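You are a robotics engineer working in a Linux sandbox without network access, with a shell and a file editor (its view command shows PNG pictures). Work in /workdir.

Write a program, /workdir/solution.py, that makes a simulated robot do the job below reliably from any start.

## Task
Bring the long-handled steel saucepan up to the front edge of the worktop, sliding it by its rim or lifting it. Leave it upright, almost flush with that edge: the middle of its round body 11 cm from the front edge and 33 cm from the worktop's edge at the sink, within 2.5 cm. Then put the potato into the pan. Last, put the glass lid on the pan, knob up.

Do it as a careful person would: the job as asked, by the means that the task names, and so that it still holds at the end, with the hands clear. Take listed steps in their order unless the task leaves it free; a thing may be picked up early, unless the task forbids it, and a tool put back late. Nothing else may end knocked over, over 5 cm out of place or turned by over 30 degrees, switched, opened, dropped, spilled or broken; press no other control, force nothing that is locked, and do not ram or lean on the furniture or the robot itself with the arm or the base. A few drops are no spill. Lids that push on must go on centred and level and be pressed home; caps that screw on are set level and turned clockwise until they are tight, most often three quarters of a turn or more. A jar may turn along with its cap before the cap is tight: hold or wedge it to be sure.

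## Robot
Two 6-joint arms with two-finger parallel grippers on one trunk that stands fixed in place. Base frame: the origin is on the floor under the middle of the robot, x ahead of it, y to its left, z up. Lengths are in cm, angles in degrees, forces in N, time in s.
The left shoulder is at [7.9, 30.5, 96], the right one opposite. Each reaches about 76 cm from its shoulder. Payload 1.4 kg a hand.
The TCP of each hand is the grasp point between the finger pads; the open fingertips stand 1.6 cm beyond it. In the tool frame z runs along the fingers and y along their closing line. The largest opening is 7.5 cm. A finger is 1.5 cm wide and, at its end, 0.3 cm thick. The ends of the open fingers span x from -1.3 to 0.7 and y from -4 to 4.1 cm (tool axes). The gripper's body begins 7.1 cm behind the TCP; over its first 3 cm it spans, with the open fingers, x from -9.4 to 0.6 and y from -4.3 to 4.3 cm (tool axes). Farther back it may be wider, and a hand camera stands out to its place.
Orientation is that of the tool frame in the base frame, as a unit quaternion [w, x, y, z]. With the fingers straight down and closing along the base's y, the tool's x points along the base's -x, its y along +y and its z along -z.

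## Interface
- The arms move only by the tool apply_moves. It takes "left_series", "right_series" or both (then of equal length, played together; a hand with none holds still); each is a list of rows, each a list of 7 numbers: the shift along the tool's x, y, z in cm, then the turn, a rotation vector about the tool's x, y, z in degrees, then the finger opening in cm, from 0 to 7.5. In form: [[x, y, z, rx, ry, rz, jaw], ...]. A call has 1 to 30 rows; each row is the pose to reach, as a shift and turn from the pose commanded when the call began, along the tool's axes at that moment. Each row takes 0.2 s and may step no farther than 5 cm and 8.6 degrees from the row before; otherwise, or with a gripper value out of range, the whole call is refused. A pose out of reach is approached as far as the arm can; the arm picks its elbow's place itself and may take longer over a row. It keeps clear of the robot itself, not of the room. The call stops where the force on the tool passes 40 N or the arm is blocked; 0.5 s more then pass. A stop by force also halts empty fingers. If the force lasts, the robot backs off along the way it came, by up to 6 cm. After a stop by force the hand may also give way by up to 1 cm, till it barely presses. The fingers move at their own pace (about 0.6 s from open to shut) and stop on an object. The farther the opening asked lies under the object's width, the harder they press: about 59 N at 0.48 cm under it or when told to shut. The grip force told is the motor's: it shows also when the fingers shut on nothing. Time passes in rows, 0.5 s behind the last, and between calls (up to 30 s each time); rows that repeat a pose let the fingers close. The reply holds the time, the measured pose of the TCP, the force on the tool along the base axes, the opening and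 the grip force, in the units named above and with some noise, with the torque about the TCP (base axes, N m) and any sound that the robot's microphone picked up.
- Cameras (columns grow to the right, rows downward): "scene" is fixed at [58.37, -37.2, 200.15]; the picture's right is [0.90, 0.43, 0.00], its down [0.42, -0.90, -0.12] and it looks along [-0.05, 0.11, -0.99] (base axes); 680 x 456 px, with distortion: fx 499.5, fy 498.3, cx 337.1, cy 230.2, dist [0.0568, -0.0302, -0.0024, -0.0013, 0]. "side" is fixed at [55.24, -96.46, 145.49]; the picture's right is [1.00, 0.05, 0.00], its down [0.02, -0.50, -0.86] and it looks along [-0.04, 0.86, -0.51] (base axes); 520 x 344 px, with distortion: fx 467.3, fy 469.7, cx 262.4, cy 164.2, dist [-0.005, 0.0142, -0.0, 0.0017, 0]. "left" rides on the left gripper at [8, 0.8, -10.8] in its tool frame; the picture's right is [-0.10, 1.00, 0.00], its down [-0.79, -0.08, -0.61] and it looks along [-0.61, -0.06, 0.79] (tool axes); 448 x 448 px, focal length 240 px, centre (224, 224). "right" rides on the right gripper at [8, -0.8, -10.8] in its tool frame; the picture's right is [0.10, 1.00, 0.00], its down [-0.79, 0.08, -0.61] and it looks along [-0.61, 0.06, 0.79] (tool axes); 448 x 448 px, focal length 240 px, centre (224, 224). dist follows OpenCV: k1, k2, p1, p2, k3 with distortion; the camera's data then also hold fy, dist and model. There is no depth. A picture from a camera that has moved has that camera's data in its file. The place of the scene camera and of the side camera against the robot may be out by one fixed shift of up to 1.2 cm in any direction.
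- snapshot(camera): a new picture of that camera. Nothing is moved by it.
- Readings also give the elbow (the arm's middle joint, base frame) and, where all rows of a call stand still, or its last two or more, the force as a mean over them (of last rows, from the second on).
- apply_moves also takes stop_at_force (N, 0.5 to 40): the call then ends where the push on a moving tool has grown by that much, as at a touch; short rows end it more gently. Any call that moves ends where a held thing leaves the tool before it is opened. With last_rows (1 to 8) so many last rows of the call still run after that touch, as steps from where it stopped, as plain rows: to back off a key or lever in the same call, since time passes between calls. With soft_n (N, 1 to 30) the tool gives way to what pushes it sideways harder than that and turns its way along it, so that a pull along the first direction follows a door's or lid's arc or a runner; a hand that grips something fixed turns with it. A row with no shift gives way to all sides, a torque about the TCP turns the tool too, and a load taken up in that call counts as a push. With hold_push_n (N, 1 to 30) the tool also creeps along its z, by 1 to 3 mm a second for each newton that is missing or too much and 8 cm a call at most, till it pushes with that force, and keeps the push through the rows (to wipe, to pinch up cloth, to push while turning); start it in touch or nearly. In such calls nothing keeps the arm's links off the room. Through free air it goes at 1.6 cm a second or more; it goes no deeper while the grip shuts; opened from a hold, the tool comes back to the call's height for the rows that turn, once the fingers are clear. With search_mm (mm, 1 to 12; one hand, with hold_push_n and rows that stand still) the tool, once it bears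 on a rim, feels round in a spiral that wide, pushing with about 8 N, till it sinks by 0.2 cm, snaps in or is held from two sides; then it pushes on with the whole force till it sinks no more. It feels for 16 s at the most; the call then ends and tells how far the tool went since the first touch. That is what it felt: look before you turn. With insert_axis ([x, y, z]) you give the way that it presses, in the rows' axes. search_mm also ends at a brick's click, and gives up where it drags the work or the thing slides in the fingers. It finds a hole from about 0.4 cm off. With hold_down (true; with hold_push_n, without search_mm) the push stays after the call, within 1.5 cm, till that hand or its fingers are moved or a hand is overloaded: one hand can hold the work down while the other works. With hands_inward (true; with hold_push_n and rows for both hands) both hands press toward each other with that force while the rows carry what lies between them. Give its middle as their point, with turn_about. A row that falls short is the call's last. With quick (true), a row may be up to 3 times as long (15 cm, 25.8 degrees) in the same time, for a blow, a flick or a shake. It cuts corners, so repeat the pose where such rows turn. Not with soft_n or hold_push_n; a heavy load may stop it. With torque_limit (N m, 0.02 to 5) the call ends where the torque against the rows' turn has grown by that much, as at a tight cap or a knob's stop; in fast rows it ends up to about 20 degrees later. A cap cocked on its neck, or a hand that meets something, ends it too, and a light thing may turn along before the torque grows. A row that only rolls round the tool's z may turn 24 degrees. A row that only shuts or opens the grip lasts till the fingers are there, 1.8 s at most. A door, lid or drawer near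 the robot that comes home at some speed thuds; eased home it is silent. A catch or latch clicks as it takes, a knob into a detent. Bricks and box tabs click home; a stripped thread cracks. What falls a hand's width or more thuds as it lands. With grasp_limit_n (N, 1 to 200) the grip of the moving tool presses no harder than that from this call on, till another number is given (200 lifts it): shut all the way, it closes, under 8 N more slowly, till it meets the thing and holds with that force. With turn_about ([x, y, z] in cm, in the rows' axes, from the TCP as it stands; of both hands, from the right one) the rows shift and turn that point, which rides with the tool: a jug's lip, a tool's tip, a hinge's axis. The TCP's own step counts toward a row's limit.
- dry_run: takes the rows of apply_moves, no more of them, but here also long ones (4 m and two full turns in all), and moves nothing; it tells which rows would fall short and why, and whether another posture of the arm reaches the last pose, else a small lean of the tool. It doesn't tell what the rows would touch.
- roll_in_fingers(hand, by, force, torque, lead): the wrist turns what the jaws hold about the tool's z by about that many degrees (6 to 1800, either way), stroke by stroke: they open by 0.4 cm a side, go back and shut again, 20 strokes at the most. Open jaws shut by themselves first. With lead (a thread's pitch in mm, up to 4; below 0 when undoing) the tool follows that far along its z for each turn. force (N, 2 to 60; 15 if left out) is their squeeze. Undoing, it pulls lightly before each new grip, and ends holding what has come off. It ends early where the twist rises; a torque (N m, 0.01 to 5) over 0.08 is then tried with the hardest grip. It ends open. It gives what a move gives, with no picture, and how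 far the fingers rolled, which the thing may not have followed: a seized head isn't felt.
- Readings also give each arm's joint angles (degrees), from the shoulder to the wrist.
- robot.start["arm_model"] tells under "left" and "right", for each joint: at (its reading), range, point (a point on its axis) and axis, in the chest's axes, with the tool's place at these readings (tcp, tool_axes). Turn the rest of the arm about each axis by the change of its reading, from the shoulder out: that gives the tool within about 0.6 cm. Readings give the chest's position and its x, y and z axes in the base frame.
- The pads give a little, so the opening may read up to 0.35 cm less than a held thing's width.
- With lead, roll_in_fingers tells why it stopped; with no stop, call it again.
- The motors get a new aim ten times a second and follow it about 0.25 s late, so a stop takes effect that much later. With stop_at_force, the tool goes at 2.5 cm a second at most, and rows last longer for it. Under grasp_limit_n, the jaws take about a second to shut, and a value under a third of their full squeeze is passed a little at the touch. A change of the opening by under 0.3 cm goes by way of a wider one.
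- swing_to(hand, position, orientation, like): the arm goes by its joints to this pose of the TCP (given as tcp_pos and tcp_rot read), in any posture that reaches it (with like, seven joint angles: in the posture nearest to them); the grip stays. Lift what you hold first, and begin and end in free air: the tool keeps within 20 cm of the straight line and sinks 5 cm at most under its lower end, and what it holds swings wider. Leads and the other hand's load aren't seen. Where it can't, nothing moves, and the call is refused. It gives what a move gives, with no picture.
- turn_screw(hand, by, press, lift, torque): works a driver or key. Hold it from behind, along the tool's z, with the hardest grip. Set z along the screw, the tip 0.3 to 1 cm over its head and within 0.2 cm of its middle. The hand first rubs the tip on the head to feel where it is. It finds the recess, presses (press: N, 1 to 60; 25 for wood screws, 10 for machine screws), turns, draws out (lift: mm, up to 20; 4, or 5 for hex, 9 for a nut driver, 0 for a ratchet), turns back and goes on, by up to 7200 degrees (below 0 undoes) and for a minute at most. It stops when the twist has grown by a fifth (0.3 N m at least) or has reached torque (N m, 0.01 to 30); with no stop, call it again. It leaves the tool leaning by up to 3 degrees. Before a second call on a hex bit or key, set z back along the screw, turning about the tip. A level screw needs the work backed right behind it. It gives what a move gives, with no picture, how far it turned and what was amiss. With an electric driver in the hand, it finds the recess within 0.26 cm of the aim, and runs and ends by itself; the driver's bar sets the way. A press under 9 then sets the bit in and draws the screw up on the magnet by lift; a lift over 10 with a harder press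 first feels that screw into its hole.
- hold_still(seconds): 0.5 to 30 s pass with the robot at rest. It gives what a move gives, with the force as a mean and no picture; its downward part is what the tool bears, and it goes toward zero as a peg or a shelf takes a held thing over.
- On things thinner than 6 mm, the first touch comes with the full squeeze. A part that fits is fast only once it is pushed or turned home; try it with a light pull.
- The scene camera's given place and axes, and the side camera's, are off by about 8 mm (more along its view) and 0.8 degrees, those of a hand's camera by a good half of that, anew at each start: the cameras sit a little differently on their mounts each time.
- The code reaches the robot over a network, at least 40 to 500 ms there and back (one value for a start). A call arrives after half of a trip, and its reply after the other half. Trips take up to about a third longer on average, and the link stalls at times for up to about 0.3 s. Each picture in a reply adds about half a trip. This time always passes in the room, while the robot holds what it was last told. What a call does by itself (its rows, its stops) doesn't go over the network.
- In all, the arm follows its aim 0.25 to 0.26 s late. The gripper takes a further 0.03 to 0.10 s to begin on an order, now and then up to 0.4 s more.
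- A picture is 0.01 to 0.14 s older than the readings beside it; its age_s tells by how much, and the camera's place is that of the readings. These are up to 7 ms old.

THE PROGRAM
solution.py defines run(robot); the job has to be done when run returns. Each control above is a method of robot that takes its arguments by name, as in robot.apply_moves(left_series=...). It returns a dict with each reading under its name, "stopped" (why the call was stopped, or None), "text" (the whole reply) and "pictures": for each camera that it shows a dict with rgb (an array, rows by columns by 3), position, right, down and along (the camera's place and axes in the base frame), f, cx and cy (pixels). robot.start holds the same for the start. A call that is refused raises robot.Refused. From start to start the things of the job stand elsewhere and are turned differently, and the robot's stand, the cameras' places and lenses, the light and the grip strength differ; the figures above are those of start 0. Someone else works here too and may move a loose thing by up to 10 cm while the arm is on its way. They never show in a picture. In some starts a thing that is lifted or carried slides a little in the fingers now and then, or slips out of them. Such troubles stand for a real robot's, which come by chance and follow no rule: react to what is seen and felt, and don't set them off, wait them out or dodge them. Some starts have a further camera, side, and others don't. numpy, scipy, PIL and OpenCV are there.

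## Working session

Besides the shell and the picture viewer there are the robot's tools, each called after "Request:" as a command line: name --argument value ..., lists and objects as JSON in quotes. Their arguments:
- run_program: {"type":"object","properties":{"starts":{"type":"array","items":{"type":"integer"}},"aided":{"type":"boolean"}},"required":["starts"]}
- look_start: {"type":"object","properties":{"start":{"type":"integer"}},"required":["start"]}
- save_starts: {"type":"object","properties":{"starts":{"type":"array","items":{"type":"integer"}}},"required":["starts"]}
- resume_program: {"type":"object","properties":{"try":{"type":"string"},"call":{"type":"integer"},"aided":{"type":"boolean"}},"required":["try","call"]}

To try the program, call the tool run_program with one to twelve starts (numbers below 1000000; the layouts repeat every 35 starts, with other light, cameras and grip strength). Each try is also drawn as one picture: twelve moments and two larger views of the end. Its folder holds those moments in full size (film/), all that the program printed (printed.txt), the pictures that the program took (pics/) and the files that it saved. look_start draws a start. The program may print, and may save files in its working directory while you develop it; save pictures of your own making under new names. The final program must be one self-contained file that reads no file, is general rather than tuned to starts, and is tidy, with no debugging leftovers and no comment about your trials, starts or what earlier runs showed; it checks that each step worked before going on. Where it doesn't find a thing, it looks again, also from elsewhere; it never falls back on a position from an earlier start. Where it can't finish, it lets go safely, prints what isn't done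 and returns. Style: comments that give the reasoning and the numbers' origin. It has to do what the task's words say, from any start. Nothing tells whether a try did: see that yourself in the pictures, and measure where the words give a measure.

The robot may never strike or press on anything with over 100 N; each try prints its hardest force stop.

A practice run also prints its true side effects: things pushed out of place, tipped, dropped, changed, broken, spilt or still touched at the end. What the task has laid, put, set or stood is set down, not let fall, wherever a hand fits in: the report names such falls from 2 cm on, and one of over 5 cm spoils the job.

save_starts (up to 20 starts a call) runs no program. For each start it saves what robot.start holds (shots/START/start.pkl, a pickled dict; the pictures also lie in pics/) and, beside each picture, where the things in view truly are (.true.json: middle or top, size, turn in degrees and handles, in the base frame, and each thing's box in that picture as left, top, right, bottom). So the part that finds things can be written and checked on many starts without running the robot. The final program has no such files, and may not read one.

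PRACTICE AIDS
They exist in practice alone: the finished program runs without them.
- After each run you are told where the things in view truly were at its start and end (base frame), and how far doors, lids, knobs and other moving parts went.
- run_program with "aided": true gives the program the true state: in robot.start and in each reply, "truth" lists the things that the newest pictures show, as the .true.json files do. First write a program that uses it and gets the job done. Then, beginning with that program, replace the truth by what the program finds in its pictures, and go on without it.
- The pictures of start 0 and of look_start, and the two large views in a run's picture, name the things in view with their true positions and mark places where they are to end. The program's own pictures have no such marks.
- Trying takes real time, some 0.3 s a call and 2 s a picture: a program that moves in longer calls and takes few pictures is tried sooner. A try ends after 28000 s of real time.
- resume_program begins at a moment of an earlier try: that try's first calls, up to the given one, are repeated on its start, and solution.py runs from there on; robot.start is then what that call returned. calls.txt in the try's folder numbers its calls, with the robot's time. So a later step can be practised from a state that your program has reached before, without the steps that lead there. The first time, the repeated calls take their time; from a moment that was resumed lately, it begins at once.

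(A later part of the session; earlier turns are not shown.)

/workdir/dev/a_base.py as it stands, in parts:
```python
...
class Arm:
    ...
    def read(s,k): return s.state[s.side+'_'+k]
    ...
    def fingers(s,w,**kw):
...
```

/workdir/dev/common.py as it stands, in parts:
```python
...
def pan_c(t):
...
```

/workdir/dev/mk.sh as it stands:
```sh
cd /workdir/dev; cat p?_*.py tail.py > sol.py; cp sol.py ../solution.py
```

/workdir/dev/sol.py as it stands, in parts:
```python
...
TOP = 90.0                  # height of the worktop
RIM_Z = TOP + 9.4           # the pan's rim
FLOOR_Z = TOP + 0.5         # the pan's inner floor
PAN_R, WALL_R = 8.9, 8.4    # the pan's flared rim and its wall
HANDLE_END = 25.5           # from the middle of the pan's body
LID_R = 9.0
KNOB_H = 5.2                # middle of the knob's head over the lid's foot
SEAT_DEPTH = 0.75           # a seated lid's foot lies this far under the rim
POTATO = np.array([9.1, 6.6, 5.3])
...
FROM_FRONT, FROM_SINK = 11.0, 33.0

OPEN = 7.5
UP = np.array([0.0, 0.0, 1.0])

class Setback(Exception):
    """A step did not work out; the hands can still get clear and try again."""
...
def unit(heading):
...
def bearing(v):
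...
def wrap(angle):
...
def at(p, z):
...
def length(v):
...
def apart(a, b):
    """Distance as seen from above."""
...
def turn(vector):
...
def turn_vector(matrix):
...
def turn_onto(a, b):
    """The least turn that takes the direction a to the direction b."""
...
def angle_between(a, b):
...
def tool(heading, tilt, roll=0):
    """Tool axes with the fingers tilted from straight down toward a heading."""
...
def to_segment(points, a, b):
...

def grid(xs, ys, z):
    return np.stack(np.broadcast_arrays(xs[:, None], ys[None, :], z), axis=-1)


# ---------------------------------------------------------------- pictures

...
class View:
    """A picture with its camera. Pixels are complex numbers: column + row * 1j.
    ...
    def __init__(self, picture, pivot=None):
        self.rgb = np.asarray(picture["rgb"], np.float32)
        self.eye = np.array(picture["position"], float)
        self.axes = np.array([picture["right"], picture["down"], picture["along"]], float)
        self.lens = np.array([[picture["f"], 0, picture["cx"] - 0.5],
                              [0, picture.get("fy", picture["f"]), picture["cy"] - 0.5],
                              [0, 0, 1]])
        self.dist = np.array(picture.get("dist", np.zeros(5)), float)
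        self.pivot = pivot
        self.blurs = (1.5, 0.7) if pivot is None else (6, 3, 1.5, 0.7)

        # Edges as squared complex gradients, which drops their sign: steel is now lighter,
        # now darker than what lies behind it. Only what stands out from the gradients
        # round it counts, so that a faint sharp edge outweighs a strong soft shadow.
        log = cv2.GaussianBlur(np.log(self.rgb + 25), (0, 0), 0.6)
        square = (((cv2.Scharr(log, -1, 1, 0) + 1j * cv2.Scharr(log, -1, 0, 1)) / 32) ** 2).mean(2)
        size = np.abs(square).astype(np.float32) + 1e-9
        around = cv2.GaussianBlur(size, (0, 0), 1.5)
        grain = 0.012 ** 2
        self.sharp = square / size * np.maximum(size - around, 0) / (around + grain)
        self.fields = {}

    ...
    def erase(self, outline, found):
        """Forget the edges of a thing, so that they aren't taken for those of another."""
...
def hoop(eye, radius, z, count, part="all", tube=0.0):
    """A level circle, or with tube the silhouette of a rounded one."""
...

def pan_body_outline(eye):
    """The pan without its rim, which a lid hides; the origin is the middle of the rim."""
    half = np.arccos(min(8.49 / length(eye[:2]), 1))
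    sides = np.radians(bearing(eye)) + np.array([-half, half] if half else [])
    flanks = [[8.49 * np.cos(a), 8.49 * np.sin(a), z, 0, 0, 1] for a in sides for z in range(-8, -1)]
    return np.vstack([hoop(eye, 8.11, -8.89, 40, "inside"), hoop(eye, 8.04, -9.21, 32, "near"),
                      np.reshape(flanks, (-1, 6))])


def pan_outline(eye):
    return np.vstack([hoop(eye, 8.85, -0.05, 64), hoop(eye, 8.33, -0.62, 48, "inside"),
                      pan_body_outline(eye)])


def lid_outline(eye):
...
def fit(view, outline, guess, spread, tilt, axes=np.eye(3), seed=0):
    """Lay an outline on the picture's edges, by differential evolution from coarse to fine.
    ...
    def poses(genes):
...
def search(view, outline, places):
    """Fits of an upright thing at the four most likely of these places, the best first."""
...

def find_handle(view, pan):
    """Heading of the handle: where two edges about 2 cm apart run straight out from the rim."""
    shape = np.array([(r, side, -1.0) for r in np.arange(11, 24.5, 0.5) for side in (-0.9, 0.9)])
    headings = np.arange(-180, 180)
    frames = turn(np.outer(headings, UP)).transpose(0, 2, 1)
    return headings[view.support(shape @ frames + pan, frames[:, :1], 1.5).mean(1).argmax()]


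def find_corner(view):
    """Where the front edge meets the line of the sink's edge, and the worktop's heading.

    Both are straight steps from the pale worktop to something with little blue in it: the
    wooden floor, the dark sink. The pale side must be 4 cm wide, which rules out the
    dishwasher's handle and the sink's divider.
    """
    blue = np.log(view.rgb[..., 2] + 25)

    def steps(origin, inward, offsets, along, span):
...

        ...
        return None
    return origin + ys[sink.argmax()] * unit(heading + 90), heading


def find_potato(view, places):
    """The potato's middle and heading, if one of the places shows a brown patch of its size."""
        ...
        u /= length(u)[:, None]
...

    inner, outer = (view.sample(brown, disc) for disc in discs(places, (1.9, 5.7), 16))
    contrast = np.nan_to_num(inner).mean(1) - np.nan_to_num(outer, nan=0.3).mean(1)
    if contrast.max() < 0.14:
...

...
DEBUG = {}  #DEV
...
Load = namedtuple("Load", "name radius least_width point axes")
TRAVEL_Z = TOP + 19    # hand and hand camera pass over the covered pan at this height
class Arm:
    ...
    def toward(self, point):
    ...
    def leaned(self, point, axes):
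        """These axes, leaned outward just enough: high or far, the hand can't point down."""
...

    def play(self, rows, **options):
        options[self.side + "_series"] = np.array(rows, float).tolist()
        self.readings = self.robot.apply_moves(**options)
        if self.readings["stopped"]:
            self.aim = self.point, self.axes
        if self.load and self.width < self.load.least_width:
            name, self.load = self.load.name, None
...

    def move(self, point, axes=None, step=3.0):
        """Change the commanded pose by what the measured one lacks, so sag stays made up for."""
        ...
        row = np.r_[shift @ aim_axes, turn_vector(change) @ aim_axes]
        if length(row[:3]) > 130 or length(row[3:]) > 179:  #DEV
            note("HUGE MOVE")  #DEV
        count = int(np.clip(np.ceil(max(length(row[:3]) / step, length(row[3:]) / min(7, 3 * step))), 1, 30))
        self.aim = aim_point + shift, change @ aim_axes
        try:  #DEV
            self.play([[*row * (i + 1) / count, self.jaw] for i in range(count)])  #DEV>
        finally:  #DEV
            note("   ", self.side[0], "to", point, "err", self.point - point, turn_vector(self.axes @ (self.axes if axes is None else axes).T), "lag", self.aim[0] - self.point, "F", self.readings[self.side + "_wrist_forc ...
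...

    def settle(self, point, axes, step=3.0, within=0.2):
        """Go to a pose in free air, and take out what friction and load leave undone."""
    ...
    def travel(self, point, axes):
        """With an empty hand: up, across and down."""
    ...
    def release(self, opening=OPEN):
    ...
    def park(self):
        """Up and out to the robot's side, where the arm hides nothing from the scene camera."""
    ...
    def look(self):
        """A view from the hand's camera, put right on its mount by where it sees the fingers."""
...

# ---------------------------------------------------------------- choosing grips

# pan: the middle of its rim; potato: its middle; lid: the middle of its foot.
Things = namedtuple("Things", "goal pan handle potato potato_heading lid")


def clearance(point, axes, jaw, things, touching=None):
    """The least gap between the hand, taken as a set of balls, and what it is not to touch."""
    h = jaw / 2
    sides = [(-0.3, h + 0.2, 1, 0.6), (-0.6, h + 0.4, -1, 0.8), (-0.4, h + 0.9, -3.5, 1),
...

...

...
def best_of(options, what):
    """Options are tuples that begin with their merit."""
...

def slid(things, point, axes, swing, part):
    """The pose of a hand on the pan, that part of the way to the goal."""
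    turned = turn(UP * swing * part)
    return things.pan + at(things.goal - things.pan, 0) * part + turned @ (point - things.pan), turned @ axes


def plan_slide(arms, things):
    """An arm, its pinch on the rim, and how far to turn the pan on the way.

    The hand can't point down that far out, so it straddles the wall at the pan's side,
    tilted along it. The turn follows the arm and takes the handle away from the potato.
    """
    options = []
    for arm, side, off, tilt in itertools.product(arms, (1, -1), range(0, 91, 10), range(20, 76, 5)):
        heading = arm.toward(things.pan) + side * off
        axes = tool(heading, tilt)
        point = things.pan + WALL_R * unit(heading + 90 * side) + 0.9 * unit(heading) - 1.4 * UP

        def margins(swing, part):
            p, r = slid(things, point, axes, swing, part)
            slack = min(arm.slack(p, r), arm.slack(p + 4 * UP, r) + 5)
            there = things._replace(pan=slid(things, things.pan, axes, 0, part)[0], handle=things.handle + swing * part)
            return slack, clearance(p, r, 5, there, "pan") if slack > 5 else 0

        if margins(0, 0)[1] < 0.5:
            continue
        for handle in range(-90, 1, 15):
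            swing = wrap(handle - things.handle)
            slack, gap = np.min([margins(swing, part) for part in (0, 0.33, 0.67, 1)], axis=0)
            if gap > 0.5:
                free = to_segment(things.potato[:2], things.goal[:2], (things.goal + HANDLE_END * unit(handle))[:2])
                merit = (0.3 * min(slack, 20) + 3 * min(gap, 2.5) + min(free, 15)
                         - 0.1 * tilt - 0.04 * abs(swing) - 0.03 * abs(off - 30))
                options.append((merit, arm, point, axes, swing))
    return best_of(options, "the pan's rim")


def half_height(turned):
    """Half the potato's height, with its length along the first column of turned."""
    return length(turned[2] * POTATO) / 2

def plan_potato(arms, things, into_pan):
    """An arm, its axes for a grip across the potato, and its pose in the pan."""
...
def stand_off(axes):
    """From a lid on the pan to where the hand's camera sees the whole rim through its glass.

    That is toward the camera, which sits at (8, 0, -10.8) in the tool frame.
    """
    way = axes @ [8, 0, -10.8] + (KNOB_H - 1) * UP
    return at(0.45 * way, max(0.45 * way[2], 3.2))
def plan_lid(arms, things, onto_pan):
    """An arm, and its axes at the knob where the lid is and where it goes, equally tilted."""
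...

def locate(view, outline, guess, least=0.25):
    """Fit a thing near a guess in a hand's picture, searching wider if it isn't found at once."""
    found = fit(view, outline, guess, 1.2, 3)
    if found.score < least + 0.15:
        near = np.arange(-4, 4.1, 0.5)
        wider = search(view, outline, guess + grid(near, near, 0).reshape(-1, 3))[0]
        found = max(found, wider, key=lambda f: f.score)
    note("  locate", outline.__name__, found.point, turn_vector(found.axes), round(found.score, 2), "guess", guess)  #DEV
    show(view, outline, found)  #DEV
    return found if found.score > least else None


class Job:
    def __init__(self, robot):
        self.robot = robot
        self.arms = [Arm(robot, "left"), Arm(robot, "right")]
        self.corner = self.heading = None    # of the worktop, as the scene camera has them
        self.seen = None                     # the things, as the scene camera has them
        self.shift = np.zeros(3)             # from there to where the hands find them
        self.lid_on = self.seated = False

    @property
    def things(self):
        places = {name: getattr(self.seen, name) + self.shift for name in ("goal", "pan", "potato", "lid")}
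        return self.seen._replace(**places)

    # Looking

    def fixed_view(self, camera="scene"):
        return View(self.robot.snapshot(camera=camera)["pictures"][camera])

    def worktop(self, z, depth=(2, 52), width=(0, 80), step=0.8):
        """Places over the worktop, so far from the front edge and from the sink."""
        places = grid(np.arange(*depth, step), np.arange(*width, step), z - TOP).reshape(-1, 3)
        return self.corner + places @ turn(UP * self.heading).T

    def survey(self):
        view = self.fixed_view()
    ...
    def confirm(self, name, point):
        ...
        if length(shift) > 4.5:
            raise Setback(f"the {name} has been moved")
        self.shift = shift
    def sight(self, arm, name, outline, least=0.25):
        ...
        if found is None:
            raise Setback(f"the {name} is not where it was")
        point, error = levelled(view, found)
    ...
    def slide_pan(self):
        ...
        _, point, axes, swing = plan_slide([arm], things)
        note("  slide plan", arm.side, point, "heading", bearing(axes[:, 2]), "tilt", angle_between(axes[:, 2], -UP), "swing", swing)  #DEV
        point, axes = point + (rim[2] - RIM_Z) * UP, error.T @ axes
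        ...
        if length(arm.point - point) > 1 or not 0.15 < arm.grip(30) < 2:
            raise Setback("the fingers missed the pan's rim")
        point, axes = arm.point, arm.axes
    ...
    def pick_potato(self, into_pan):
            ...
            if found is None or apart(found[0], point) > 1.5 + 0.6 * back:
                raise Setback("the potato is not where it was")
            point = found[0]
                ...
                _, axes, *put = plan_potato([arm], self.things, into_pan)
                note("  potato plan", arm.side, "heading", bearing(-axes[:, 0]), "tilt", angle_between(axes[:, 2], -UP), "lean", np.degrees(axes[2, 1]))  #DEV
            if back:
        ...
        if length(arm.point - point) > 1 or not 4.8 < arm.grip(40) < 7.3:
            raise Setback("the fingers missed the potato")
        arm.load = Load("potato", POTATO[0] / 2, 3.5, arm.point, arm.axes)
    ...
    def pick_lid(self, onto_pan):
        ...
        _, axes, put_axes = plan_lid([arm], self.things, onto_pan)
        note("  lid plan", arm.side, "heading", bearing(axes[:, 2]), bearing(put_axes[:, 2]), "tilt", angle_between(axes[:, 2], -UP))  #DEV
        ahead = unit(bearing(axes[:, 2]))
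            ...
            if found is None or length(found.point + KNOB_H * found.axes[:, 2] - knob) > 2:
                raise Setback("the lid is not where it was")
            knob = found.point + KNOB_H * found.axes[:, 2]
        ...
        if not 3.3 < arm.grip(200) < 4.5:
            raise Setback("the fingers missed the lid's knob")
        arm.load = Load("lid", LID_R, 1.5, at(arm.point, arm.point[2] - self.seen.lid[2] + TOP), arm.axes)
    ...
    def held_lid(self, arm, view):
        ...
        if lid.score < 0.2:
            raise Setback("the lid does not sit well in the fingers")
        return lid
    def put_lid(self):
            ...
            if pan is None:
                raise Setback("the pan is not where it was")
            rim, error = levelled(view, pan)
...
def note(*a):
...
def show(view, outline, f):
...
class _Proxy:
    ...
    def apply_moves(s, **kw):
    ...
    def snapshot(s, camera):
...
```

```bash
cd /workdir/dev; python3 - <<'E'
import re
def sub(f,a,b):
    s=open(f).read(); assert s.count(a)==1,(f,a,s.count(a)); open(f,'w').write(s.replace(a,b))
sub('p0_head.py','''OPEN = 7.5
UP =''','''OPEN = 7.5                          # the fingers' largest opening
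CAMERA = np.array([8, 0, -10.8])    # a hand's camera, in the tool frame
UP =''')
sub('p0_head.py','''def grid(xs, ys, z):
    return np.stack(np.broadcast_arrays(xs[:, None], ys[None, :], z), axis=-1)
''','''def grid(xs, ys):
    return np.array([(x, y, 0) for x in xs for y in ys], float)


def around(point, reach):
    """A level square of places to search."""
    steps = np.arange(-reach, reach + 0.1, 0.5)
    return point + grid(steps, steps)
''')
sub('p1_vis.py','''        around = cv2.GaussianBlur(size, (0, 0), 1.5)
        grain = 0.012 ** 2
        self.sharp = square / size * np.maximum(size - around, 0) / (around + grain)''','''        nearby = cv2.GaussianBlur(size, (0, 0), 1.5)
        grain = 0.012 ** 2
        self.sharp = square / size * np.maximum(size - nearby, 0) / (nearby + grain)''')
sub('p1_vis.py','''def pan_body_outline(eye):
    """The pan without its rim, which a lid hides; the origin is the middle of the rim."""
''','''def pan_outline(eye):
    """Rim, floor, foot and the wall's two flanks; the origin is the middle of the rim."""
''')
sub('p1_vis.py','''    return np.vstack([hoop(eye, 8.11, -8.89, 40, "inside"), hoop(eye, 8.04, -9.21, 32, "near"),
                      np.reshape(flanks, (-1, 6))])


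def pan_outline(eye):
    return np.vstack([hoop(eye, 8.85, -0.05, 64), hoop(eye, 8.33, -0.62, 48, "inside"),
                      pan_body_outline(eye)])
''','''    return np.vstack([hoop(eye, 8.85, -0.05, 64), hoop(eye, 8.33, -0.62, 48, "inside"),
                      hoop(eye, 8.11, -8.89, 40, "inside"), hoop(eye, 8.04, -9.21, 32, "near"),
                      np.reshape(flanks, (-1, 6))])
''')
sub('p1_vis.py','''def find_handle(view, pan):''','''def locate(view, outline, guess, least=0.25):
    """Fit a thing near a guess in a hand's picture, searching wider if it isn't found at once.

    A thing in full view scores 0.4 to 0.7, one half in view 0.3, chance edges under 0.2.
    """
    found = fit(view, outline, guess, 1.2, 3)
    if found.score < least + 0.15:
        found = max(found, search(view, outline, around(guess, 4))[0], key=lambda f: f.score)
    note("  locate", outline.__name__, found.point, turn_vector(found.axes), round(found.score, 2), "guess", guess)  #DEV
    show(view, outline, found)  #DEV
    return found if found.score > least else None


def levelled(view, found):
    """Where a thing known to stand level truly is, and the turn that the hand's readings lack."""
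    error = turn_onto(found.axes[:, 2], UP)
    pivot = found.point if view.pivot is None else view.pivot
    return pivot + error @ (found.point - pivot), error


def find_pan_and_lid(view, places):
    """The pan's rim and the lid's foot over these places on the worktop, each or None."""
    pan = search(view, pan_outline, places + (RIM_Z - TOP) * UP)[0]
    if pan.score < 0.27:
        pan, lid = None, search(view, lid_outline, places)[0]
    else:
        lid = search(view, lid_outline, places[apart(places, pan.point) > 15])[0]
        on_pan = search(view, lid_outline, around(pan.point - SEAT_DEPTH * UP, 7))[0]
        # A bare rim fits the lid's outline up to 0.7 times as well as the pan's; a covered
        # one fits it at least as well.
        note("  scores pan %.2f lid %.2f on pan %.2f" % (pan.score, lid.score, on_pan.score))  #DEV
        if on_pan.score > max(lid.score, 0.83 * pan.score):
            lid = on_pan
    return [levelled(view, f)[0] if f and f.score > 0.25 else None for f in (pan, lid)]


def find_handle(view, pan):''')
sub('p1_vis.py','''    return origin + ys[sink.argmax()] * unit(heading + 90), heading
''','''    # Measured against the edges themselves, the steps in the picture lie this far off.
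    return origin + ys[sink.argmax()] * unit(heading + 90) - [0.35, -0.4, 0], heading
''')

sub('p2_arm.py','''    def play(self, rows, **options):
        options[self.side + "_series"] = np.array(rows, float).tolist()
        self.readings = self.robot.apply_moves(**options)
        if self.readings["stopped"]:
            self.aim = self.point, self.axes
''','''    def play(self, rows, aim=None, **options):
        """Every motion passes here, so a lost load or a stop is never overlooked."""
        options[self.side + "_series"] = np.array(rows, float).tolist()
        self.readings = self.robot.apply_moves(**options)
        self.aim = (self.point, self.axes) if self.readings["stopped"] else aim or self.aim
''')
sub('p2_arm.py','''        if length(row[:3]) > 130 or length(row[3:]) > 179:  #DEV
            note("HUGE MOVE")  #DEV
        count = int(np.clip(np.ceil(max(length(row[:3]) / step, length(row[3:]) / min(7, 3 * step))), 1, 30))
        self.aim = aim_point + shift, change @ aim_axes
        try:  #DEV
            self.play([[*row * (i + 1) / count, self.jaw] for i in range(count)])  #DEV>
''','''        count = max(length(row[:3]) / step, length(row[3:]) / min(7, 3 * step))
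        count = int(np.clip(np.ceil(count), 1, 30))
        rows = [[*row * (i + 1) / count, self.jaw] for i in range(count)]
        try:  #DEV
            self.play(rows, (aim_point + shift, change @ aim_axes))  #DEV>
''')

s=open('p3_plan.py').read()
a=s.index('# pan: the middle of its rim'); b=s.index('def clearance')
s=s[:a]+'''class Things(namedtuple("Things", "goal pan handle potato potato_heading lid")):
    """pan is the middle of its rim, potato its middle, lid the middle of its foot."""

    @property
    def filled(self):
        return apart(self.potato, self.pan) < WALL_R

    @property
    def covered(self):
        return is_high(self.lid)

    def in_pans_way(self, point, radius):
        return to_segment(point[..., :2], self.pan[:2], self.goal[:2]) < PAN_R + radius

    def potato_to_handle(self):
        end = self.pan + HANDLE_END * unit(self.handle)
        return to_segment(self.potato[:2], self.pan[:2], end[:2])


def is_high(lid):
    """Whether the lid lies on the pan rather than on the worktop."""
    return lid[2] > (TOP + RIM_Z) / 2


'''+s[b:]
a=s.index('def slid('); b=s.index('def half_height')
s=s[:a]+'''def slid(things, point, axes, swing, part):
    """The pose of a hand on the pan, and the things, that part of the way to the goal."""
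    turned = turn(UP * swing * part)
    pan = things.pan + at(things.goal - things.pan, 0) * part
    there = things._replace(pan=pan, handle=things.handle + swing * part)
    return pan + turned @ (point - things.pan), turned @ axes, there


def slide_margins(arm, point, axes, things):
    """Slack in the joints, with room to rise off the rim, and the hand's clearance."""
    slack = min(arm.slack(point, axes), arm.slack(point + 4 * UP, axes) + 5)
    return slack, clearance(point, axes, 5, things, "pan") if slack > 5 else 0


def plan_slide(arms, things):
    """An arm, its pinch on the rim, and how far to turn the pan on the way.

    Far out the hand can't point down, so it straddles the wall and is tilted along it. The
    turn takes the handle away from the potato. A pull along the wall makes the pan swivel
    in the pinch and lag by 2 cm, so the slide should end square to the wall.
    """
    options = []
    way = at(things.goal - things.pan, 0)
    swing_cost = 0.04 if length(way) > 12 else 0.15
    for arm, side, off, tilt in itertools.product(arms, (1, -1), range(-20, 91, 10), range(10, 76, 5)):
        heading = arm.toward(things.pan) + side * off
        axes = tool(heading, tilt)
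        point = things.pan + WALL_R * unit(heading + 90 * side) - PINCH_DEPTH * UP
        if slide_margins(arm, point, axes, things)[1] < 0.5:
            continue
        for handle in {np.clip(things.handle, -90, 0), *range(-90, 1, 15)}:    # over free worktop
            swing = wrap(handle - things.handle)
            stages = [slid(things, point, axes, swing, part) for part in np.linspace(0, 1, 4)]
            slack, gap = np.min([slide_margins(arm, *stage) for stage in stages], axis=0)
            if gap > 0.5:
                along_wall = abs(unit(heading + swing) @ unit(bearing(way)))
                free = 0 if things.filled else min(stages[-1][2].potato_to_handle(), 15)
                merit = (0.3 * min(slack, 20) + 3 * min(gap, 2.5) + free
                         - 0.1 * tilt - swing_cost * abs(swing) - 8 * along_wall ** 2)
                options.append((merit, arm, point, axes, swing))
    return best_of(options, "the pan's rim")


'''+s[b:]
s=s.replace('''    """From a lid on the pan to where the hand's camera sees the whole rim through its glass.

    That is toward the camera, which sits at (8, 0, -10.8) in the tool frame.
    """
    way = axes @ [8, 0, -10.8] + (KNOB_H - 1) * UP''','''    """From a lid on the pan back toward the camera, till it sees the whole rim through the glass."""
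    way = axes @ CAMERA + (KNOB_H - 1) * UP''')
s=s.replace('''# ---------------------------------------------------------------- choosing grips

''','''# ---------------------------------------------------------------- choosing grips
#
# Each planner tries a range of poses. Their merit rises with the slack in the joints and
# the hand's clearance, up to what the arm's errors call for, and falls with the hand's tilt.

PINCH_DEPTH = 1.4    # the TCP under the rim: past its flare, on the straight wall


''')
open('p3_plan.py','w').write(s)
E
cat > p4_job.py <<'E'
# ---------------------------------------------------------------- the job

class Job:
    def __init__(self, robot):
        self.robot = robot
        self.arms = [Arm(robot, "left"), Arm(robot, "right")]
        self.corner = None          # of the worktop, with its heading, as the scene camera has it
        self.seen = None            # the things, as the scene camera has them
        self.shift = np.zeros(3)    # from there to where the hands find them
        self.slides = 0
        self.seated = False         # the lid was seen to lie level in the pan's rim

    @property
    def things(self):
        """The things, where the hands find them."""
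        names = "goal", "pan", "potato", "lid"
        return self.seen._replace(**{name: getattr(self.seen, name) + self.shift for name in names})

    def on_worktop(self, places):
        """From distances to the front edge and to the sink, and heights over the worktop."""
        corner, heading = self.corner
        return corner + places @ turn(UP * heading).T

    # Looking

    def fixed_view(self, camera):
        return View(self.robot.snapshot(camera=camera)["pictures"][camera])

    def views(self):
        """Ever more views of the worktop, each with its shift against the scene camera."""
        for camera in ("scene", "scene", "side"):
            if camera in self.robot.start["pictures"]:
                view = self.fixed_view(camera)
                if camera == "scene":    # no other camera has enough of both edges in view
                    self.corner = self.corner or find_corner(view)
                if self.corner and not DEBUG.get("blind"):  #DEV
                    yield view, 0  #DEV
                continue  #DEV
                if self.corner:
                    yield view, 0
        if not self.corner:
            raise Setback("the worktop's edges are not to be seen")
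        for arm in self.arms:
            for heading in (0, -35, 35):
                arm.travel(at(arm.base + 27 * unit(heading), TOP + 24), tool(heading, 25))
                yield arm.look(), self.shift
            arm.park()

    def survey(self):
        """Find all things afresh. What one view doesn't show is looked for in the next."""
        found = {}
        for view, shift in self.views():
            places = self.on_worktop(grid(np.arange(2, 52, 0.8), np.arange(0, 80, 0.8)))
            pan, lid = find_pan_and_lid(view, places)
            potato = find_potato(view, places + POTATO[2] / 2 * UP)
            note("  view", pan, lid, potato)  #DEV
            if pan is not None and "pan" not in found:
                found.update(pan=at(pan - shift, RIM_Z), handle=find_handle(view, pan))
            if lid is not None and "lid" not in found:
                found.update(lid=at(lid - shift, RIM_Z - SEAT_DEPTH if is_high(lid) else TOP))
                if is_high(lid) and pan is not None and self.seen and self.seen.filled:
                    potato = at(pan, self.seen.potato[2]), 0    # the knob now hides it
            if potato is not None and "potato" not in found:
                found.update(potato=potato[0] - shift, potato_heading=potato[1])
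            missing = [name for name in ("pan", "potato", "lid") if name not in found]
            if not missing:
                break
        else:
            raise Setback(f"the {' and the '.join(missing)} can't be found")
        self.seen = Things(self.on_worktop(np.array([FROM_FRONT, FROM_SINK, 0])), **found)
        self.seated = self.seated and self.seen.covered
        if self.seated:    # the lid then tells the pan's place better than the rim it hides
            self.seen = self.seen._replace(pan=at(self.seen.lid, RIM_Z))
        note("SURVEY", *self.seen, "pan off", self.seen.pan - self.seen.goal)  #DEV

    def sight(self, view, name, outline, guess=None, least=0.25):
        """Find the pan or the lid in a hand's picture."""
        found = locate(view, outline, getattr(self.things, name) if guess is None else guess, least)
        if found is None:
            raise Setback(f"the {name} is not where it was")
        self.confirm(name, levelled(view, found)[0])
        return found

    def confirm(self, name, point):
        """Take a hand camera's word for a thing's place, as far as the cameras can disagree."""
        shift = at(point - getattr(self.seen, name), 0)
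        note("  confirm", name, point, "shift", shift)  #DEV
        if length(shift) > 4.5:
            raise Setback(f"the {name} has been moved")
        self.shift = shift

    # The pan

    def slide_pan(self):
        arm = plan_slide(self.arms, self.things)[0]
        heading = arm.toward(self.things.pan)
        arm.travel(at(self.things.pan, TRAVEL_Z) - 12 * unit(heading), tool(heading, 35))
        view = arm.look()
        rim, error = levelled(view, self.sight(view, "pan", pan_outline))
        things = self.things
        _, point, axes, swing = plan_slide([arm], things)
        note("  slide plan", arm.side, point, "heading", bearing(axes[:, 2]), "tilt", angle_between(axes[:, 2], -UP), "swing", swing, "way", things.goal - things.pan)  #DEV
        point, axes = point + (rim[2] - RIM_Z) * UP, error.T @ axes

        # A last look before going down, with both fingers and camera 4 cm or more over the rim.
        arm.jaw = 5.5
        arm.travel(point + max(5.5, 6.5 - (axes @ CAMERA)[2]) * UP, axes)
        view = arm.look()
        again = locate(view, pan_outline, rim, 0.17)
        if again is None or apart(levelled(view, again)[0], rim) > 2.5:
            raise Setback("the pan is not where it was")

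        arm.move(point, axes, 1.2)
        if length(arm.point - point) < 1.5:
            arm.move(point, axes)
        # The wall with its flare is 0.5 to 1.1 cm thick; a harder pinch on it tips the pan.
        if length(arm.point - point) > 1 or not 0.15 < arm.grip(30) < 2:
            raise Setback("the fingers missed the pan's rim")
        point, axes = arm.point, arm.axes
        for part in (0.5, 1):
            target, turned, _ = slid(things, point, axes, swing, part)
            arm.move(target, turned, 1.2)
        if apart(arm.point, target) > 0.6:
            arm.move(target, turned)
        arm.release(4.5)
        self.slides += 1

    # The potato

    def pick_potato(self, into_pan):
        """Grip it across its width, looking again at each stage of the approach."""
        arm, axes, *_ = plan_potato(self.arms, self.things, into_pan)
        point = self.things.potato
        arm.travel(at(point - 5 * axes[:, 2], RIM_Z + 5), axes)
        for back in (5.5, 2.8, 0):
            view = arm.look()
            found = find_potato(view, around(point, 4))
            note("  potato", found, DEBUG["contrast"], DEBUG["area"])  #DEV
            show(view, None, None)  #DEV
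            if found is None or apart(found[0], point) > 1.5 + 0.6 * back:
                raise Setback("the potato is not where it was")
            point = found[0]
            if back > 5:
                self.confirm("potato", point)
                _, axes, *put = plan_potato([arm], self.things, into_pan)
                note("  potato plan", arm.side, "heading", bearing(-axes[:, 0]), "tilt", angle_between(axes[:, 2], -UP), "lean", np.degrees(axes[2, 1]))  #DEV
            if back:
                arm.settle(point - back * axes[:, 2], axes, 2)
        arm.move(point, axes, 0.8)
        if length(arm.point - point) < 1.5:
            arm.move(point, axes)
        if length(arm.point - point) > 1 or not 4.8 < arm.grip(40) < 7.3:
            raise Setback("the fingers missed the potato")
        arm.load = Load("potato", POTATO[0] / 2, 3.5, arm.point, arm.axes)
        return arm, *put

    def put_potato(self):
        arm, offset, axes = self.pick_potato(True)
        grip = arm.load
        high = RIM_Z + 6    # it hangs at most 4.5 cm under the TCP
        arm.settle(at(grip.point, high), arm.leaned(at(grip.point, high), grip.axes), 2, within=1)
        over = at(self.things.pan + offset, high) - 3 * unit(arm.toward(self.things.pan))
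        arm.settle(over, arm.leaned(over, axes), 2, within=0.5)
        view = arm.look()
        rim, error = levelled(view, self.sight(view, "pan", pan_outline, least=0.2))

        # Down to the pan's floor, so that it is set there and doesn't fall.
        turned = axes @ grip.axes.T @ turn(UP * self.seen.potato_heading)
        height = half_height(turned) + grip.point[2] - self.seen.potato[2]
        point = rim + offset + (FLOOR_Z - RIM_Z + height) * UP
        way = [(p, arm.leaned(p, error.T @ axes)) for p in (at(point, high - 1), point + 4 * UP, point)]
        for pose in way:
            arm.move(*pose, 1.2)
        if arm.point[2] > point[2] + 0.3:
            arm.move(*way[-1])
        if length(arm.point - point) > 2:
            raise Setback("the potato does not get down into the pan")
        arm.look()  #DEV
        arm.release()
        for pose in way[1::-1]:
            arm.move(*pose, 1.5)

    # The lid

    def pick_lid(self, onto_pan):
        """Grip the knob's head (4 cm wide) square to the lid, also if that lies askew."""
        arm, axes, _ = plan_lid(self.arms, self.things, onto_pan)
        lid = self.things.lid
        arm.travel(at(lid - 6 * unit(bearing(axes[:, 2])), max(RIM_Z + 4, lid[2] + 10)), axes)
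        view = arm.look()
        lid, error = levelled(view, self.sight(view, "lid", lid_outline))
        _, axes, put_axes = plan_lid([arm], self.things, onto_pan)
        note("  lid plan", arm.side, "heading", bearing(axes[:, 2]), bearing(put_axes[:, 2]), "tilt", angle_between(axes[:, 2], -UP))  #DEV
        knob = lid + KNOB_H * UP
        arm.settle(knob - 2 * unit(bearing(axes[:, 2])) + 2.5 * UP, error.T @ axes, 2, within=0.5)
        for _ in range(3):
            found = locate(arm.look(), lid_outline, knob - KNOB_H * UP)
            if found is None or length(found.point + KNOB_H * found.axes[:, 2] - knob) > 2:
                raise Setback("the lid is not where it was")
            knob = found.point + KNOB_H * found.axes[:, 2]
            if length(knob - arm.point) < 0.3:
                break
            arm.move(knob, found.axes @ axes, 1)
        self.seated = False
        if not 3.3 < arm.grip(200) < 4.5:    # the hardest grip, or the lid swings on its knob
            raise Setback("the fingers missed the lid's knob")
        arm.load = Load("lid", LID_R, 1.5, arm.point + (TOP - self.seen.lid[2]) * UP, arm.axes)
        return arm, put_axes

    def aim_lid(self, arm, guess):
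        """The TCP's pose that seats the held lid, and the pan's fit.

        Lid and rim come from one picture, so the errors of hand and camera cancel, as does
        any slide of the knob in the fingers.
        """
        view = arm.look()
        up = arm.axes @ arm.load.axes[2]
        lid = fit(view, lid_outline, arm.point - KNOB_H * up, 0.5, 4, turn_onto(UP, up))
        note("  held", (lid.point + KNOB_H * lid.axes[:, 2] - arm.point) @ arm.axes, turn_vector(lid.axes), round(lid.score, 2))  #DEV
        show(view, lid_outline, lid)  #DEV
        if lid.score < 0.2:
            raise Setback("the lid does not sit well in the fingers")
        view.erase(lid_outline, lid)
        pan = self.sight(view, "pan", pan_outline, guess, 0.2)
        rim, error = levelled(view, pan)
        level = turn_onto(lid.axes[:, 2], pan.axes[:, 2])
        seat = rim - SEAT_DEPTH * UP - error @ level @ (lid.point - arm.point)
        note("  rel", error @ (lid.point + 2.9 * lid.axes[:, 2] - pan.point), "level", turn_vector(level), "seat", seat)  #DEV
        return seat, level @ arm.axes, pan

    def put_lid(self):
        arm, axes = self.pick_lid(True)
        grip, things, start = arm.load, self.things, arm.point
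        axes = turn(UP * (bearing(axes[:, 2]) - bearing(grip.axes[:, 2]))) @ grip.axes
        post = things.pan + (KNOB_H - SEAT_DEPTH) * UP + stand_off(axes)
        arm.settle(start + 2 * UP, grip.axes, 1, within=0.7)
        if not things.covered:    # come up 3 cm clear of the pan's flared rim
            start += unit(bearing(start - things.pan)) * max(0, PAN_R + LID_R + 3 - apart(start, things.pan))
        arm.settle(at(start, post[2]), grip.axes, 2, within=0.7)
        for _ in range(3):
            arm.settle(post, axes, 2, within=0.4)
            seat, axes, pan = self.aim_lid(arm, self.things.pan)
            post = seat + stand_off(axes)
            if length(turn_vector(axes @ arm.axes.T)) < 2 and length(post - arm.point) < 1:
                break
        viewpoint = arm.point, arm.axes

        # The rim's flare centres the lid from 0.4 cm off; the last step presses it home.
        arm.settle(seat + 1.8 * UP, axes, 1.5, within=0.15)
        arm.look()  #DEV
        for height in (0.6, -0.1, -0.3):
            arm.move(seat + height * UP, axes, 0.5)
        arm.look()  #DEV
        arm.release()

        # Seen from the same spot, a lid caught on the rim is 4 to 6 degrees askew to the pan.
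        arm.settle(*viewpoint, 1.5, within=0.4)
        lid = locate(arm.look(), lid_outline, pan.point - SEAT_DEPTH * UP)
        note("SEATED", lid and (angle_between(lid.axes[:, 2], pan.axes[:, 2]), lid.point - pan.point))  #DEV
        if lid is None or angle_between(lid.axes[:, 2], pan.axes[:, 2]) > 2.3 or apart(lid.point, pan.point) > 1:
            raise Setback("the lid does not lie level in the rim")
        self.seated = True

    # Making room, and getting out of trouble

    def set_aside(self, arm):
        """Set the load down at the nearest free place that is off the pan's way.

        The worktop is bare for 26 cm from its front edge and 77 cm from the sink.
        """
        load, things = arm.load, self.things
        other, room = (things.lid, LID_R) if load.name == "potato" else (things.potato, POTATO[0] / 2)
        edge = load.radius + 2
        places = grid(np.arange(edge, 26.5 - load.radius), np.arange(edge, 77 - load.radius))
        places = self.on_worktop(places + (load.point[2] - TOP) * UP) + self.shift
        free = ~things.in_pans_way(places, load.radius + 3.5) & (apart(places, other) > edge + room)
        for place in sorted(places[free], key=lambda place: apart(place, load.point)):
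            axes = turn(UP * (arm.toward(place) - arm.toward(load.point))) @ load.axes
            if arm.slack(place + UP, axes) > 2 and clearance(place, axes, OPEN, things, load.name) > 1:
                break
        else:
            place, axes = load.point, load.axes
        blocked = (to_segment(things.pan[:2], arm.point[:2], place[:2]) < PAN_R + load.radius
                   or any(clearance(p + 2 * UP, axes, OPEN, things, load.name) < 0
                          for p in np.linspace(at(arm.point, place[2]), place, 8)))
        z = place[2] + (RIM_Z - TOP + 2.5 if blocked else 2)
        for p, r in ((at(arm.point, max(z, arm.point[2])), arm.axes), (at(place, z), axes)):
            arm.settle(p, arm.leaned(p, r), 1.5, within=0.7)
        for _ in range(2):
            arm.move(place - 0.1 * UP, axes, 1)
        arm.look()  #DEV
        arm.release()
        arm.move(arm.point - 3 * axes[:, 2] + UP, step=1.5)

    def move_lid_aside(self):
        self.set_aside(self.pick_lid(False)[0])

    def move_potato_aside(self):
        self.set_aside(self.pick_potato(False)[0])

    def clear_hands(self):
        for arm in self.arms:
            if arm.load:
                self.set_aside(arm)
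            elif arm.jaw == 0:
                arm.release(min(arm.width + 4, OPEN))
            arm.park()

    # Deciding

    def pan_placed(self):
        """The task allows 2.5 cm and the look is good to 0.3; ask for less while it comes cheap."""
        allowed = 1.2 + 0.2 * self.slides + 0.5 * self.seen.filled + 0.3 * self.seated
        return apart(self.seen.pan, self.seen.goal) < min(allowed, 2.2)

    def next_step(self):
        seen = self.seen
        if not self.pan_placed() or (not seen.filled and seen.potato_to_handle() < 6 and self.slides < 4):
            if seen.in_pans_way(seen.lid, LID_R + 1):
                return self.move_lid_aside
            if not seen.filled and seen.in_pans_way(seen.potato, POTATO[0] / 2):
                return self.move_potato_aside
            return self.slide_pan
        if not seen.filled:
            return self.move_lid_aside if seen.covered else self.put_potato
        return None if self.seated else self.put_lid

    def give_up(self):
        undone = [text for done, text in (
            (self.seen and self.pan_placed(), "the pan is not at the front edge"),
            (self.seen and self.seen.filled, "the potato is not in the pan"),
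            (self.seated, "the lid is not on the pan")) if not done]
        for _ in range(3):
            try:
                self.clear_hands()
                break
            except (Setback, self.robot.Refused) as trouble:
                print("While letting go:", trouble)
        print("Not done:", "; ".join(undone) or "the last look could not confirm the result")


def run(robot):
    job = Job(robot)
    for rounds_left in range(15, -1, -1):    # three steps, and ample room to mend them
        try:
            job.clear_hands()
            job.survey()
            job.clear_hands()
            step = job.next_step()
            if step is None:
                print("Done: the pan stands at the front edge, with the potato in it and the lid on.")
                return
            note("STEP", step.__name__)  #DEV
            if rounds_left:
                step()
        except (Setback, robot.Refused) as trouble:
            print("Looking again:", trouble)
            note("SETBACK", trouble)  #DEV
    job.give_up()


E
sh mk.sh; cat > u5.py <<'E'
from common import *
from sol import *
import time
class Rb: pass
rng=np.random.default_rng(0)
for s in range(35):
    d,T=load(s); r=Rb(); r.start=d; j=Job(r); goal=at(np.array(T['bottle brush']['centre'])+[-19.5,-30,0],TOP)
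    th=Things(goal,at(pan_c(T['saucepan']),RIM_Z),T['saucepan']['yaw'],np.array(T['potato']['centre']),T['potato']['yaw']-6,at(T['saucepan lid']['centre'],TOP)); j.seen=th
    w=th.in_pans_way(th.lid,10),th.in_pans_way(th.potato,4.55)
    if w[0]: th=th._replace(lid=at([th.lid[0],goal[1]+21],TOP))
    t=time.time(); a,p,R,sw=plan_slide(j.arms,th); t1=time.time()
    al=lambda th,R,sw:round(float(unit(bearing(R[:,2])+sw)@unit(bearing(th.goal-th.pan))),1)
    ti=lambda R:round(angle_between(R[:,2],-UP))
    o1=('slide',a.side[0],'tilt',ti(R),'off',round(bearing(R[:,2])-a.toward(th.pan)),'sw',sw,'al',al(th,R,sw),'sl',round(a.slack(p,R)))
    th=th._replace(pan=at(goal,RIM_Z),handle=th.handle+sw)
    b,Q,o,Q2=plan_potato(j.arms,th,True); t2=time.time(); c,L,L2=plan_lid(j.arms,th,True); t3=time.time()
    o2=[]
    for k in (0,45,135):
        t2_=th._replace(pan=th.pan+2*unit(k)); a,p,R,sw=plan_slide(j.arms,t2_); o2+=['|',a.side[0],ti(R),round(bearing(R[:,2])-a.toward(th.pan)),int(sw),al(t2_,R,sw)]
    print(s,goal[:2],*map(int,w),*o1,'free %.0f'%th.potato_to_handle(),'pot',b.side[0],ti(Q),'lid',c.side[0],ti(L),*o2,'%.1f %.1f'%(t1-t,(time.time()-t3)/3))
E
python3 u5.py
```

```text
0 [ 44. -20.] 0 0 slide r tilt 60 off 30 sw 45.0 al 0.0 sl 30 free 17 pot r 10 lid r 50 | r 20 59 0 -0.3 | r 20 -49 0 -0.2 | r 15 33 0 -0.0 0.3 2.3
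1 [ 44. -10.] 0 0 slide r tilt 50 off 10 sw 60.0 al 0.2 sl 26 free 18 pot r 15 lid l 50 | r 25 59 0 -0.1 | r 25 -59 0 -0.2 | r 20 13 0 0.1 0.6 3.0
2 [39. 15.] 0 0 slide l tilt 55 off 20 sw 45.0 al -0.5 sl 30 free 15 pot l 30 lid l 25 | l 20 -59 0 -0.1 | l 15 -17 0 -0.1 | l 20 61 0 0.1 0.7 3.1
3 [ 49. -10.] 0 0 slide r tilt 60 off 30 sw 30.0 al 0.0 sl 27 free 16 pot r 15 lid l 55 | r 30 59 0 -0.1 | r 30 -59 0 -0.2 | r 25 22 0 -0.0 0.3 2.8
4 [44.  0.] 0 0 slide r tilt 60 off 30 sw 45.0 al 0.3 sl 24 free 14 pot r 20 lid l 35 | l 25 -39 0 -0.2 | l 25 -18 0 0.2 | r 25 12 0 -0.1 0.5 3.8
5 [44.  0.] 0 0 slide r tilt 55 off 30 sw 30.0 al 0.2 sl 24 free 17 pot r 5 lid l 35 | l 25 -39 0 -0.2 | l 25 -18 0 0.2 | r 25 12 0 -0.1 0.4 3.4
6 [ 44. -15.] 0 0 slide r tilt 55 off 30 sw 45.0 al 0.0 sl 23 free 17 pot r 10 lid l 55 | r 25 59 0 -0.2 | r 25 -59 0 -0.1 | r 20 23 0 0.0 0.4 2.9
7 [44. -5.] 1 0 slide r tilt 60 off 10 sw 60.0 al 0.3 sl 29 free 17 pot r 10 lid l 40 | r 25 49 0 -0.1 | l 30 -18 0 0.3 | r 20 22 0 -0.2 0.4 3.4
8 [49.  5.] 0 0 slide r tilt 70 off 20 sw 45.0 al 0.3 sl 22 free 16 pot r 20 lid l 40 | l 30 -49 0 -0.2 | l 25 -28 0 0.2 | l 30 61 0 0.3 0.1 2.5
9 [44.  0.] 0 0 slide r tilt 55 off 10 sw 30.0 al -0.1 sl 27 free 16 pot r 0 lid l 35 | l 25 -39 0 -0.2 | l 25 -18 0 0.2 | r 25 12 0 -0.1 0.5 2.9
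10 [ 39. -15.] 0 0 slide r tilt 50 off 20 sw 60.0 al 0.1 sl 27 free 20 pot r 15 lid r 45 | r 20 59 0 -0.1 | r 20 -59 0 -0.2 | r 15 23 0 -0.0 0.5 3.1
11 [49. -5.] 0 0 slide r tilt 55 off 30 sw 45.0 al 0.3 sl 25 free 17 pot r 5 lid l 50 | r 30 49 0 -0.2 | l 40 -8 0 0.0 | r 25 22 0 -0.1 0.4 2.6
12 [ 44. -10.] 0 0 slide r tilt 50 off 20 sw 45.0 al 0.1 sl 29 free 17 pot r 15 lid l 50 | r 25 59 0 -0.1 | r 25 -59 0 -0.2 | r 20 13 0 0.1 0.5 3.1
13 [44.  0.] 1 0 slide r tilt 60 off 10 sw 45.0 al 0.0 sl 26 free 15 pot r 16 lid l 35 | l 25 -39 0 -0.2 | l 25 -18 0 0.2 | r 25 12 0 -0.1 0.4 2.6
14 [39. 25.] 0 0 slide l tilt 50 off 10 sw 60.0 al -0.3 sl 28 free 18 pot l 25 lid l 30 | l 20 -60 0 -0.4 | l 15 -37 0 0.0 | l 15 42 0 0.2 0.5 2.5
15 [ 44. -20.] 0 0 slide r tilt 50 off 40 sw 30.0 al -0.1 sl 33 free 18 pot r 10 lid r 50 | r 20 59 0 -0.3 | r 20 -49 0 -0.2 | r 15 33 0 -0.0 0.6 2.5
16 [44.  0.] 0 0 slide r tilt 55 off 20 sw 45.0 al 0.3 sl 25 free 18 pot r 10 lid l 35 | r 25 39 0 -0.2 | l 25 -18 0 0.2 | r 25 12 0 -0.1 0.4 3.1
17 [44. -5.] 0 0 slide r tilt 50 off 30 sw 30.0 al 0.1 sl 24 free 16 pot r 0 lid l 40 | r 25 49 0 -0.1 | l 30 -18 0 0.3 | r 20 22 0 -0.2 0.5 3.0
18 [ 49. -15.] 0 0 slide r tilt 65 off 20 sw 60.0 al 0.2 sl 29 free 17 pot r 15 lid r 55 | r 30 59 0 -0.2 | r 25 -49 0 -0.3 | r 20 22 0 0.1 0.3 2.4
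19 [44.  0.] 0 0 slide r tilt 60 off 10 sw 60.0 al 0.3 sl 26 free 19 pot r 15 lid l 35 | r 25 39 0 -0.2 | l 25 -18 0 0.2 | r 25 12 0 -0.1 0.4 3.6
20 [44.  0.] 0 0 slide r tilt 55 off 20 sw 45.0 al 0.3 sl 23 free 16 pot r 15 lid l 35 | r 25 39 0 -0.2 | l 25 -18 0 0.2 | r 25 12 0 -0.1 0.4 2.8
21 [49.  5.] 1 0 slide r tilt 65 off 20 sw 45.0 al 0.4 sl 27 free 19 pot r 15 lid l 40 | l 30 -49 0 -0.2 | l 25 -28 0 0.2 | l 30 61 0 0.3 0.2 2.8
22 [ 44. -15.] 1 0 slide r tilt 55 off 20 sw 60.0 al 0.1 sl 28 free 20 pot r 20 lid r 50 | r 25 59 0 -0.2 | r 25 -59 0 -0.1 | r 20 23 0 0.0 0.3 2.6
23 [ 44. -20.] 0 0 slide r tilt 50 off 30 sw 30.0 al -0.2 sl 25 free 18 pot r 0 lid r 50 | r 20 59 0 -0.3 | r 20 -49 0 -0.2 | r 15 33 0 -0.0 0.6 2.8
24 [ 39. -15.] 0 0 slide r tilt 50 off 20 sw 60.0 al 0.1 sl 30 free 20 pot r 15 lid r 45 | r 20 59 0 -0.1 | r 20 -59 0 -0.2 | r 15 23 0 -0.0 0.5 3.0
25 [ 44. -15.] 0 0 slide r tilt 45 off 30 sw 45.0 al 0.1 sl 36 free 20 pot r 10 lid l 55 | r 25 59 0 -0.2 | r 25 -59 0 -0.1 | r 20 23 0 0.0 0.9 2.8
26 [ 44. -15.] 0 0 slide r tilt 55 off 30 sw 45.0 al 0.2 sl 26 free 14 pot r 10 lid l 55 | r 25 59 0 -0.2 | r 25 -59 0 -0.1 | r 20 23 0 0.0 0.5 2.5
27 [39. 15.] 0 0 slide l tilt 50 off 10 sw 45.0 al -0.7 sl 27 free 20 pot l 40 lid l 25 | l 20 -59 0 -0.1 | l 15 -17 0 -0.1 | l 20 61 0 0.1 0.7 3.3
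28 [44.  0.] 0 0 slide r tilt 50 off 30 sw 30.0 al 0.0 sl 31 free 15 pot r 5 lid l 35 | r 25 39 0 -0.2 | l 25 -18 0 0.2 | r 25 12 0 -0.1 1.0 2.8
29 [44.  0.] 0 0 slide r tilt 55 off 20 sw 45.0 al 0.2 sl 26 free 14 pot r 5 lid l 35 | l 25 -39 0 -0.2 | l 25 -18 0 0.2 | r 25 12 0 -0.1 0.5 2.9
30 [ 44. -10.] 0 0 slide r tilt 60 off 20 sw 45.0 al 0.0 sl 30 free 18 pot r 0 lid l 50 | r 25 59 0 -0.1 | r 25 -59 0 -0.2 | r 20 13 0 0.1 0.4 3.2
31 [39.  5.] 0 0 slide r tilt 55 off 20 sw 30.0 al -0.0 sl 28 free 18 pot r 0 lid l 25 | l 20 -48 0 -0.1 | l 20 -7 0 -0.0 | r 25 12 0 -0.2 0.9 3.7
32 [ 49. -10.] 1 0 slide r tilt 45 off 20 sw 30.0 al 0.1 sl 29 free 15 pot r 10 lid l 55 | r 30 59 0 -0.1 | r 30 -59 0 -0.2 | r 25 22 0 -0.0 0.5 1.6
33 [49. -5.] 0 0 slide r tilt 55 off 30 sw 30.0 al 0.1 sl 25 free 14 pot r 15 lid l 50 | r 30 49 0 -0.2 | l 40 -8 0 0.0 | r 25 22 0 -0.1 0.3 1.7
34 [44.  0.] 1 0 slide r tilt 55 off 30 sw 30.0 al 0.2 sl 26 free 13 pot r 10 lid l 35 | l 25 -39 0 -0.2 | l 25 -18 0 0.2 | r 25 12 0 -0.1 0.3 2.2
```

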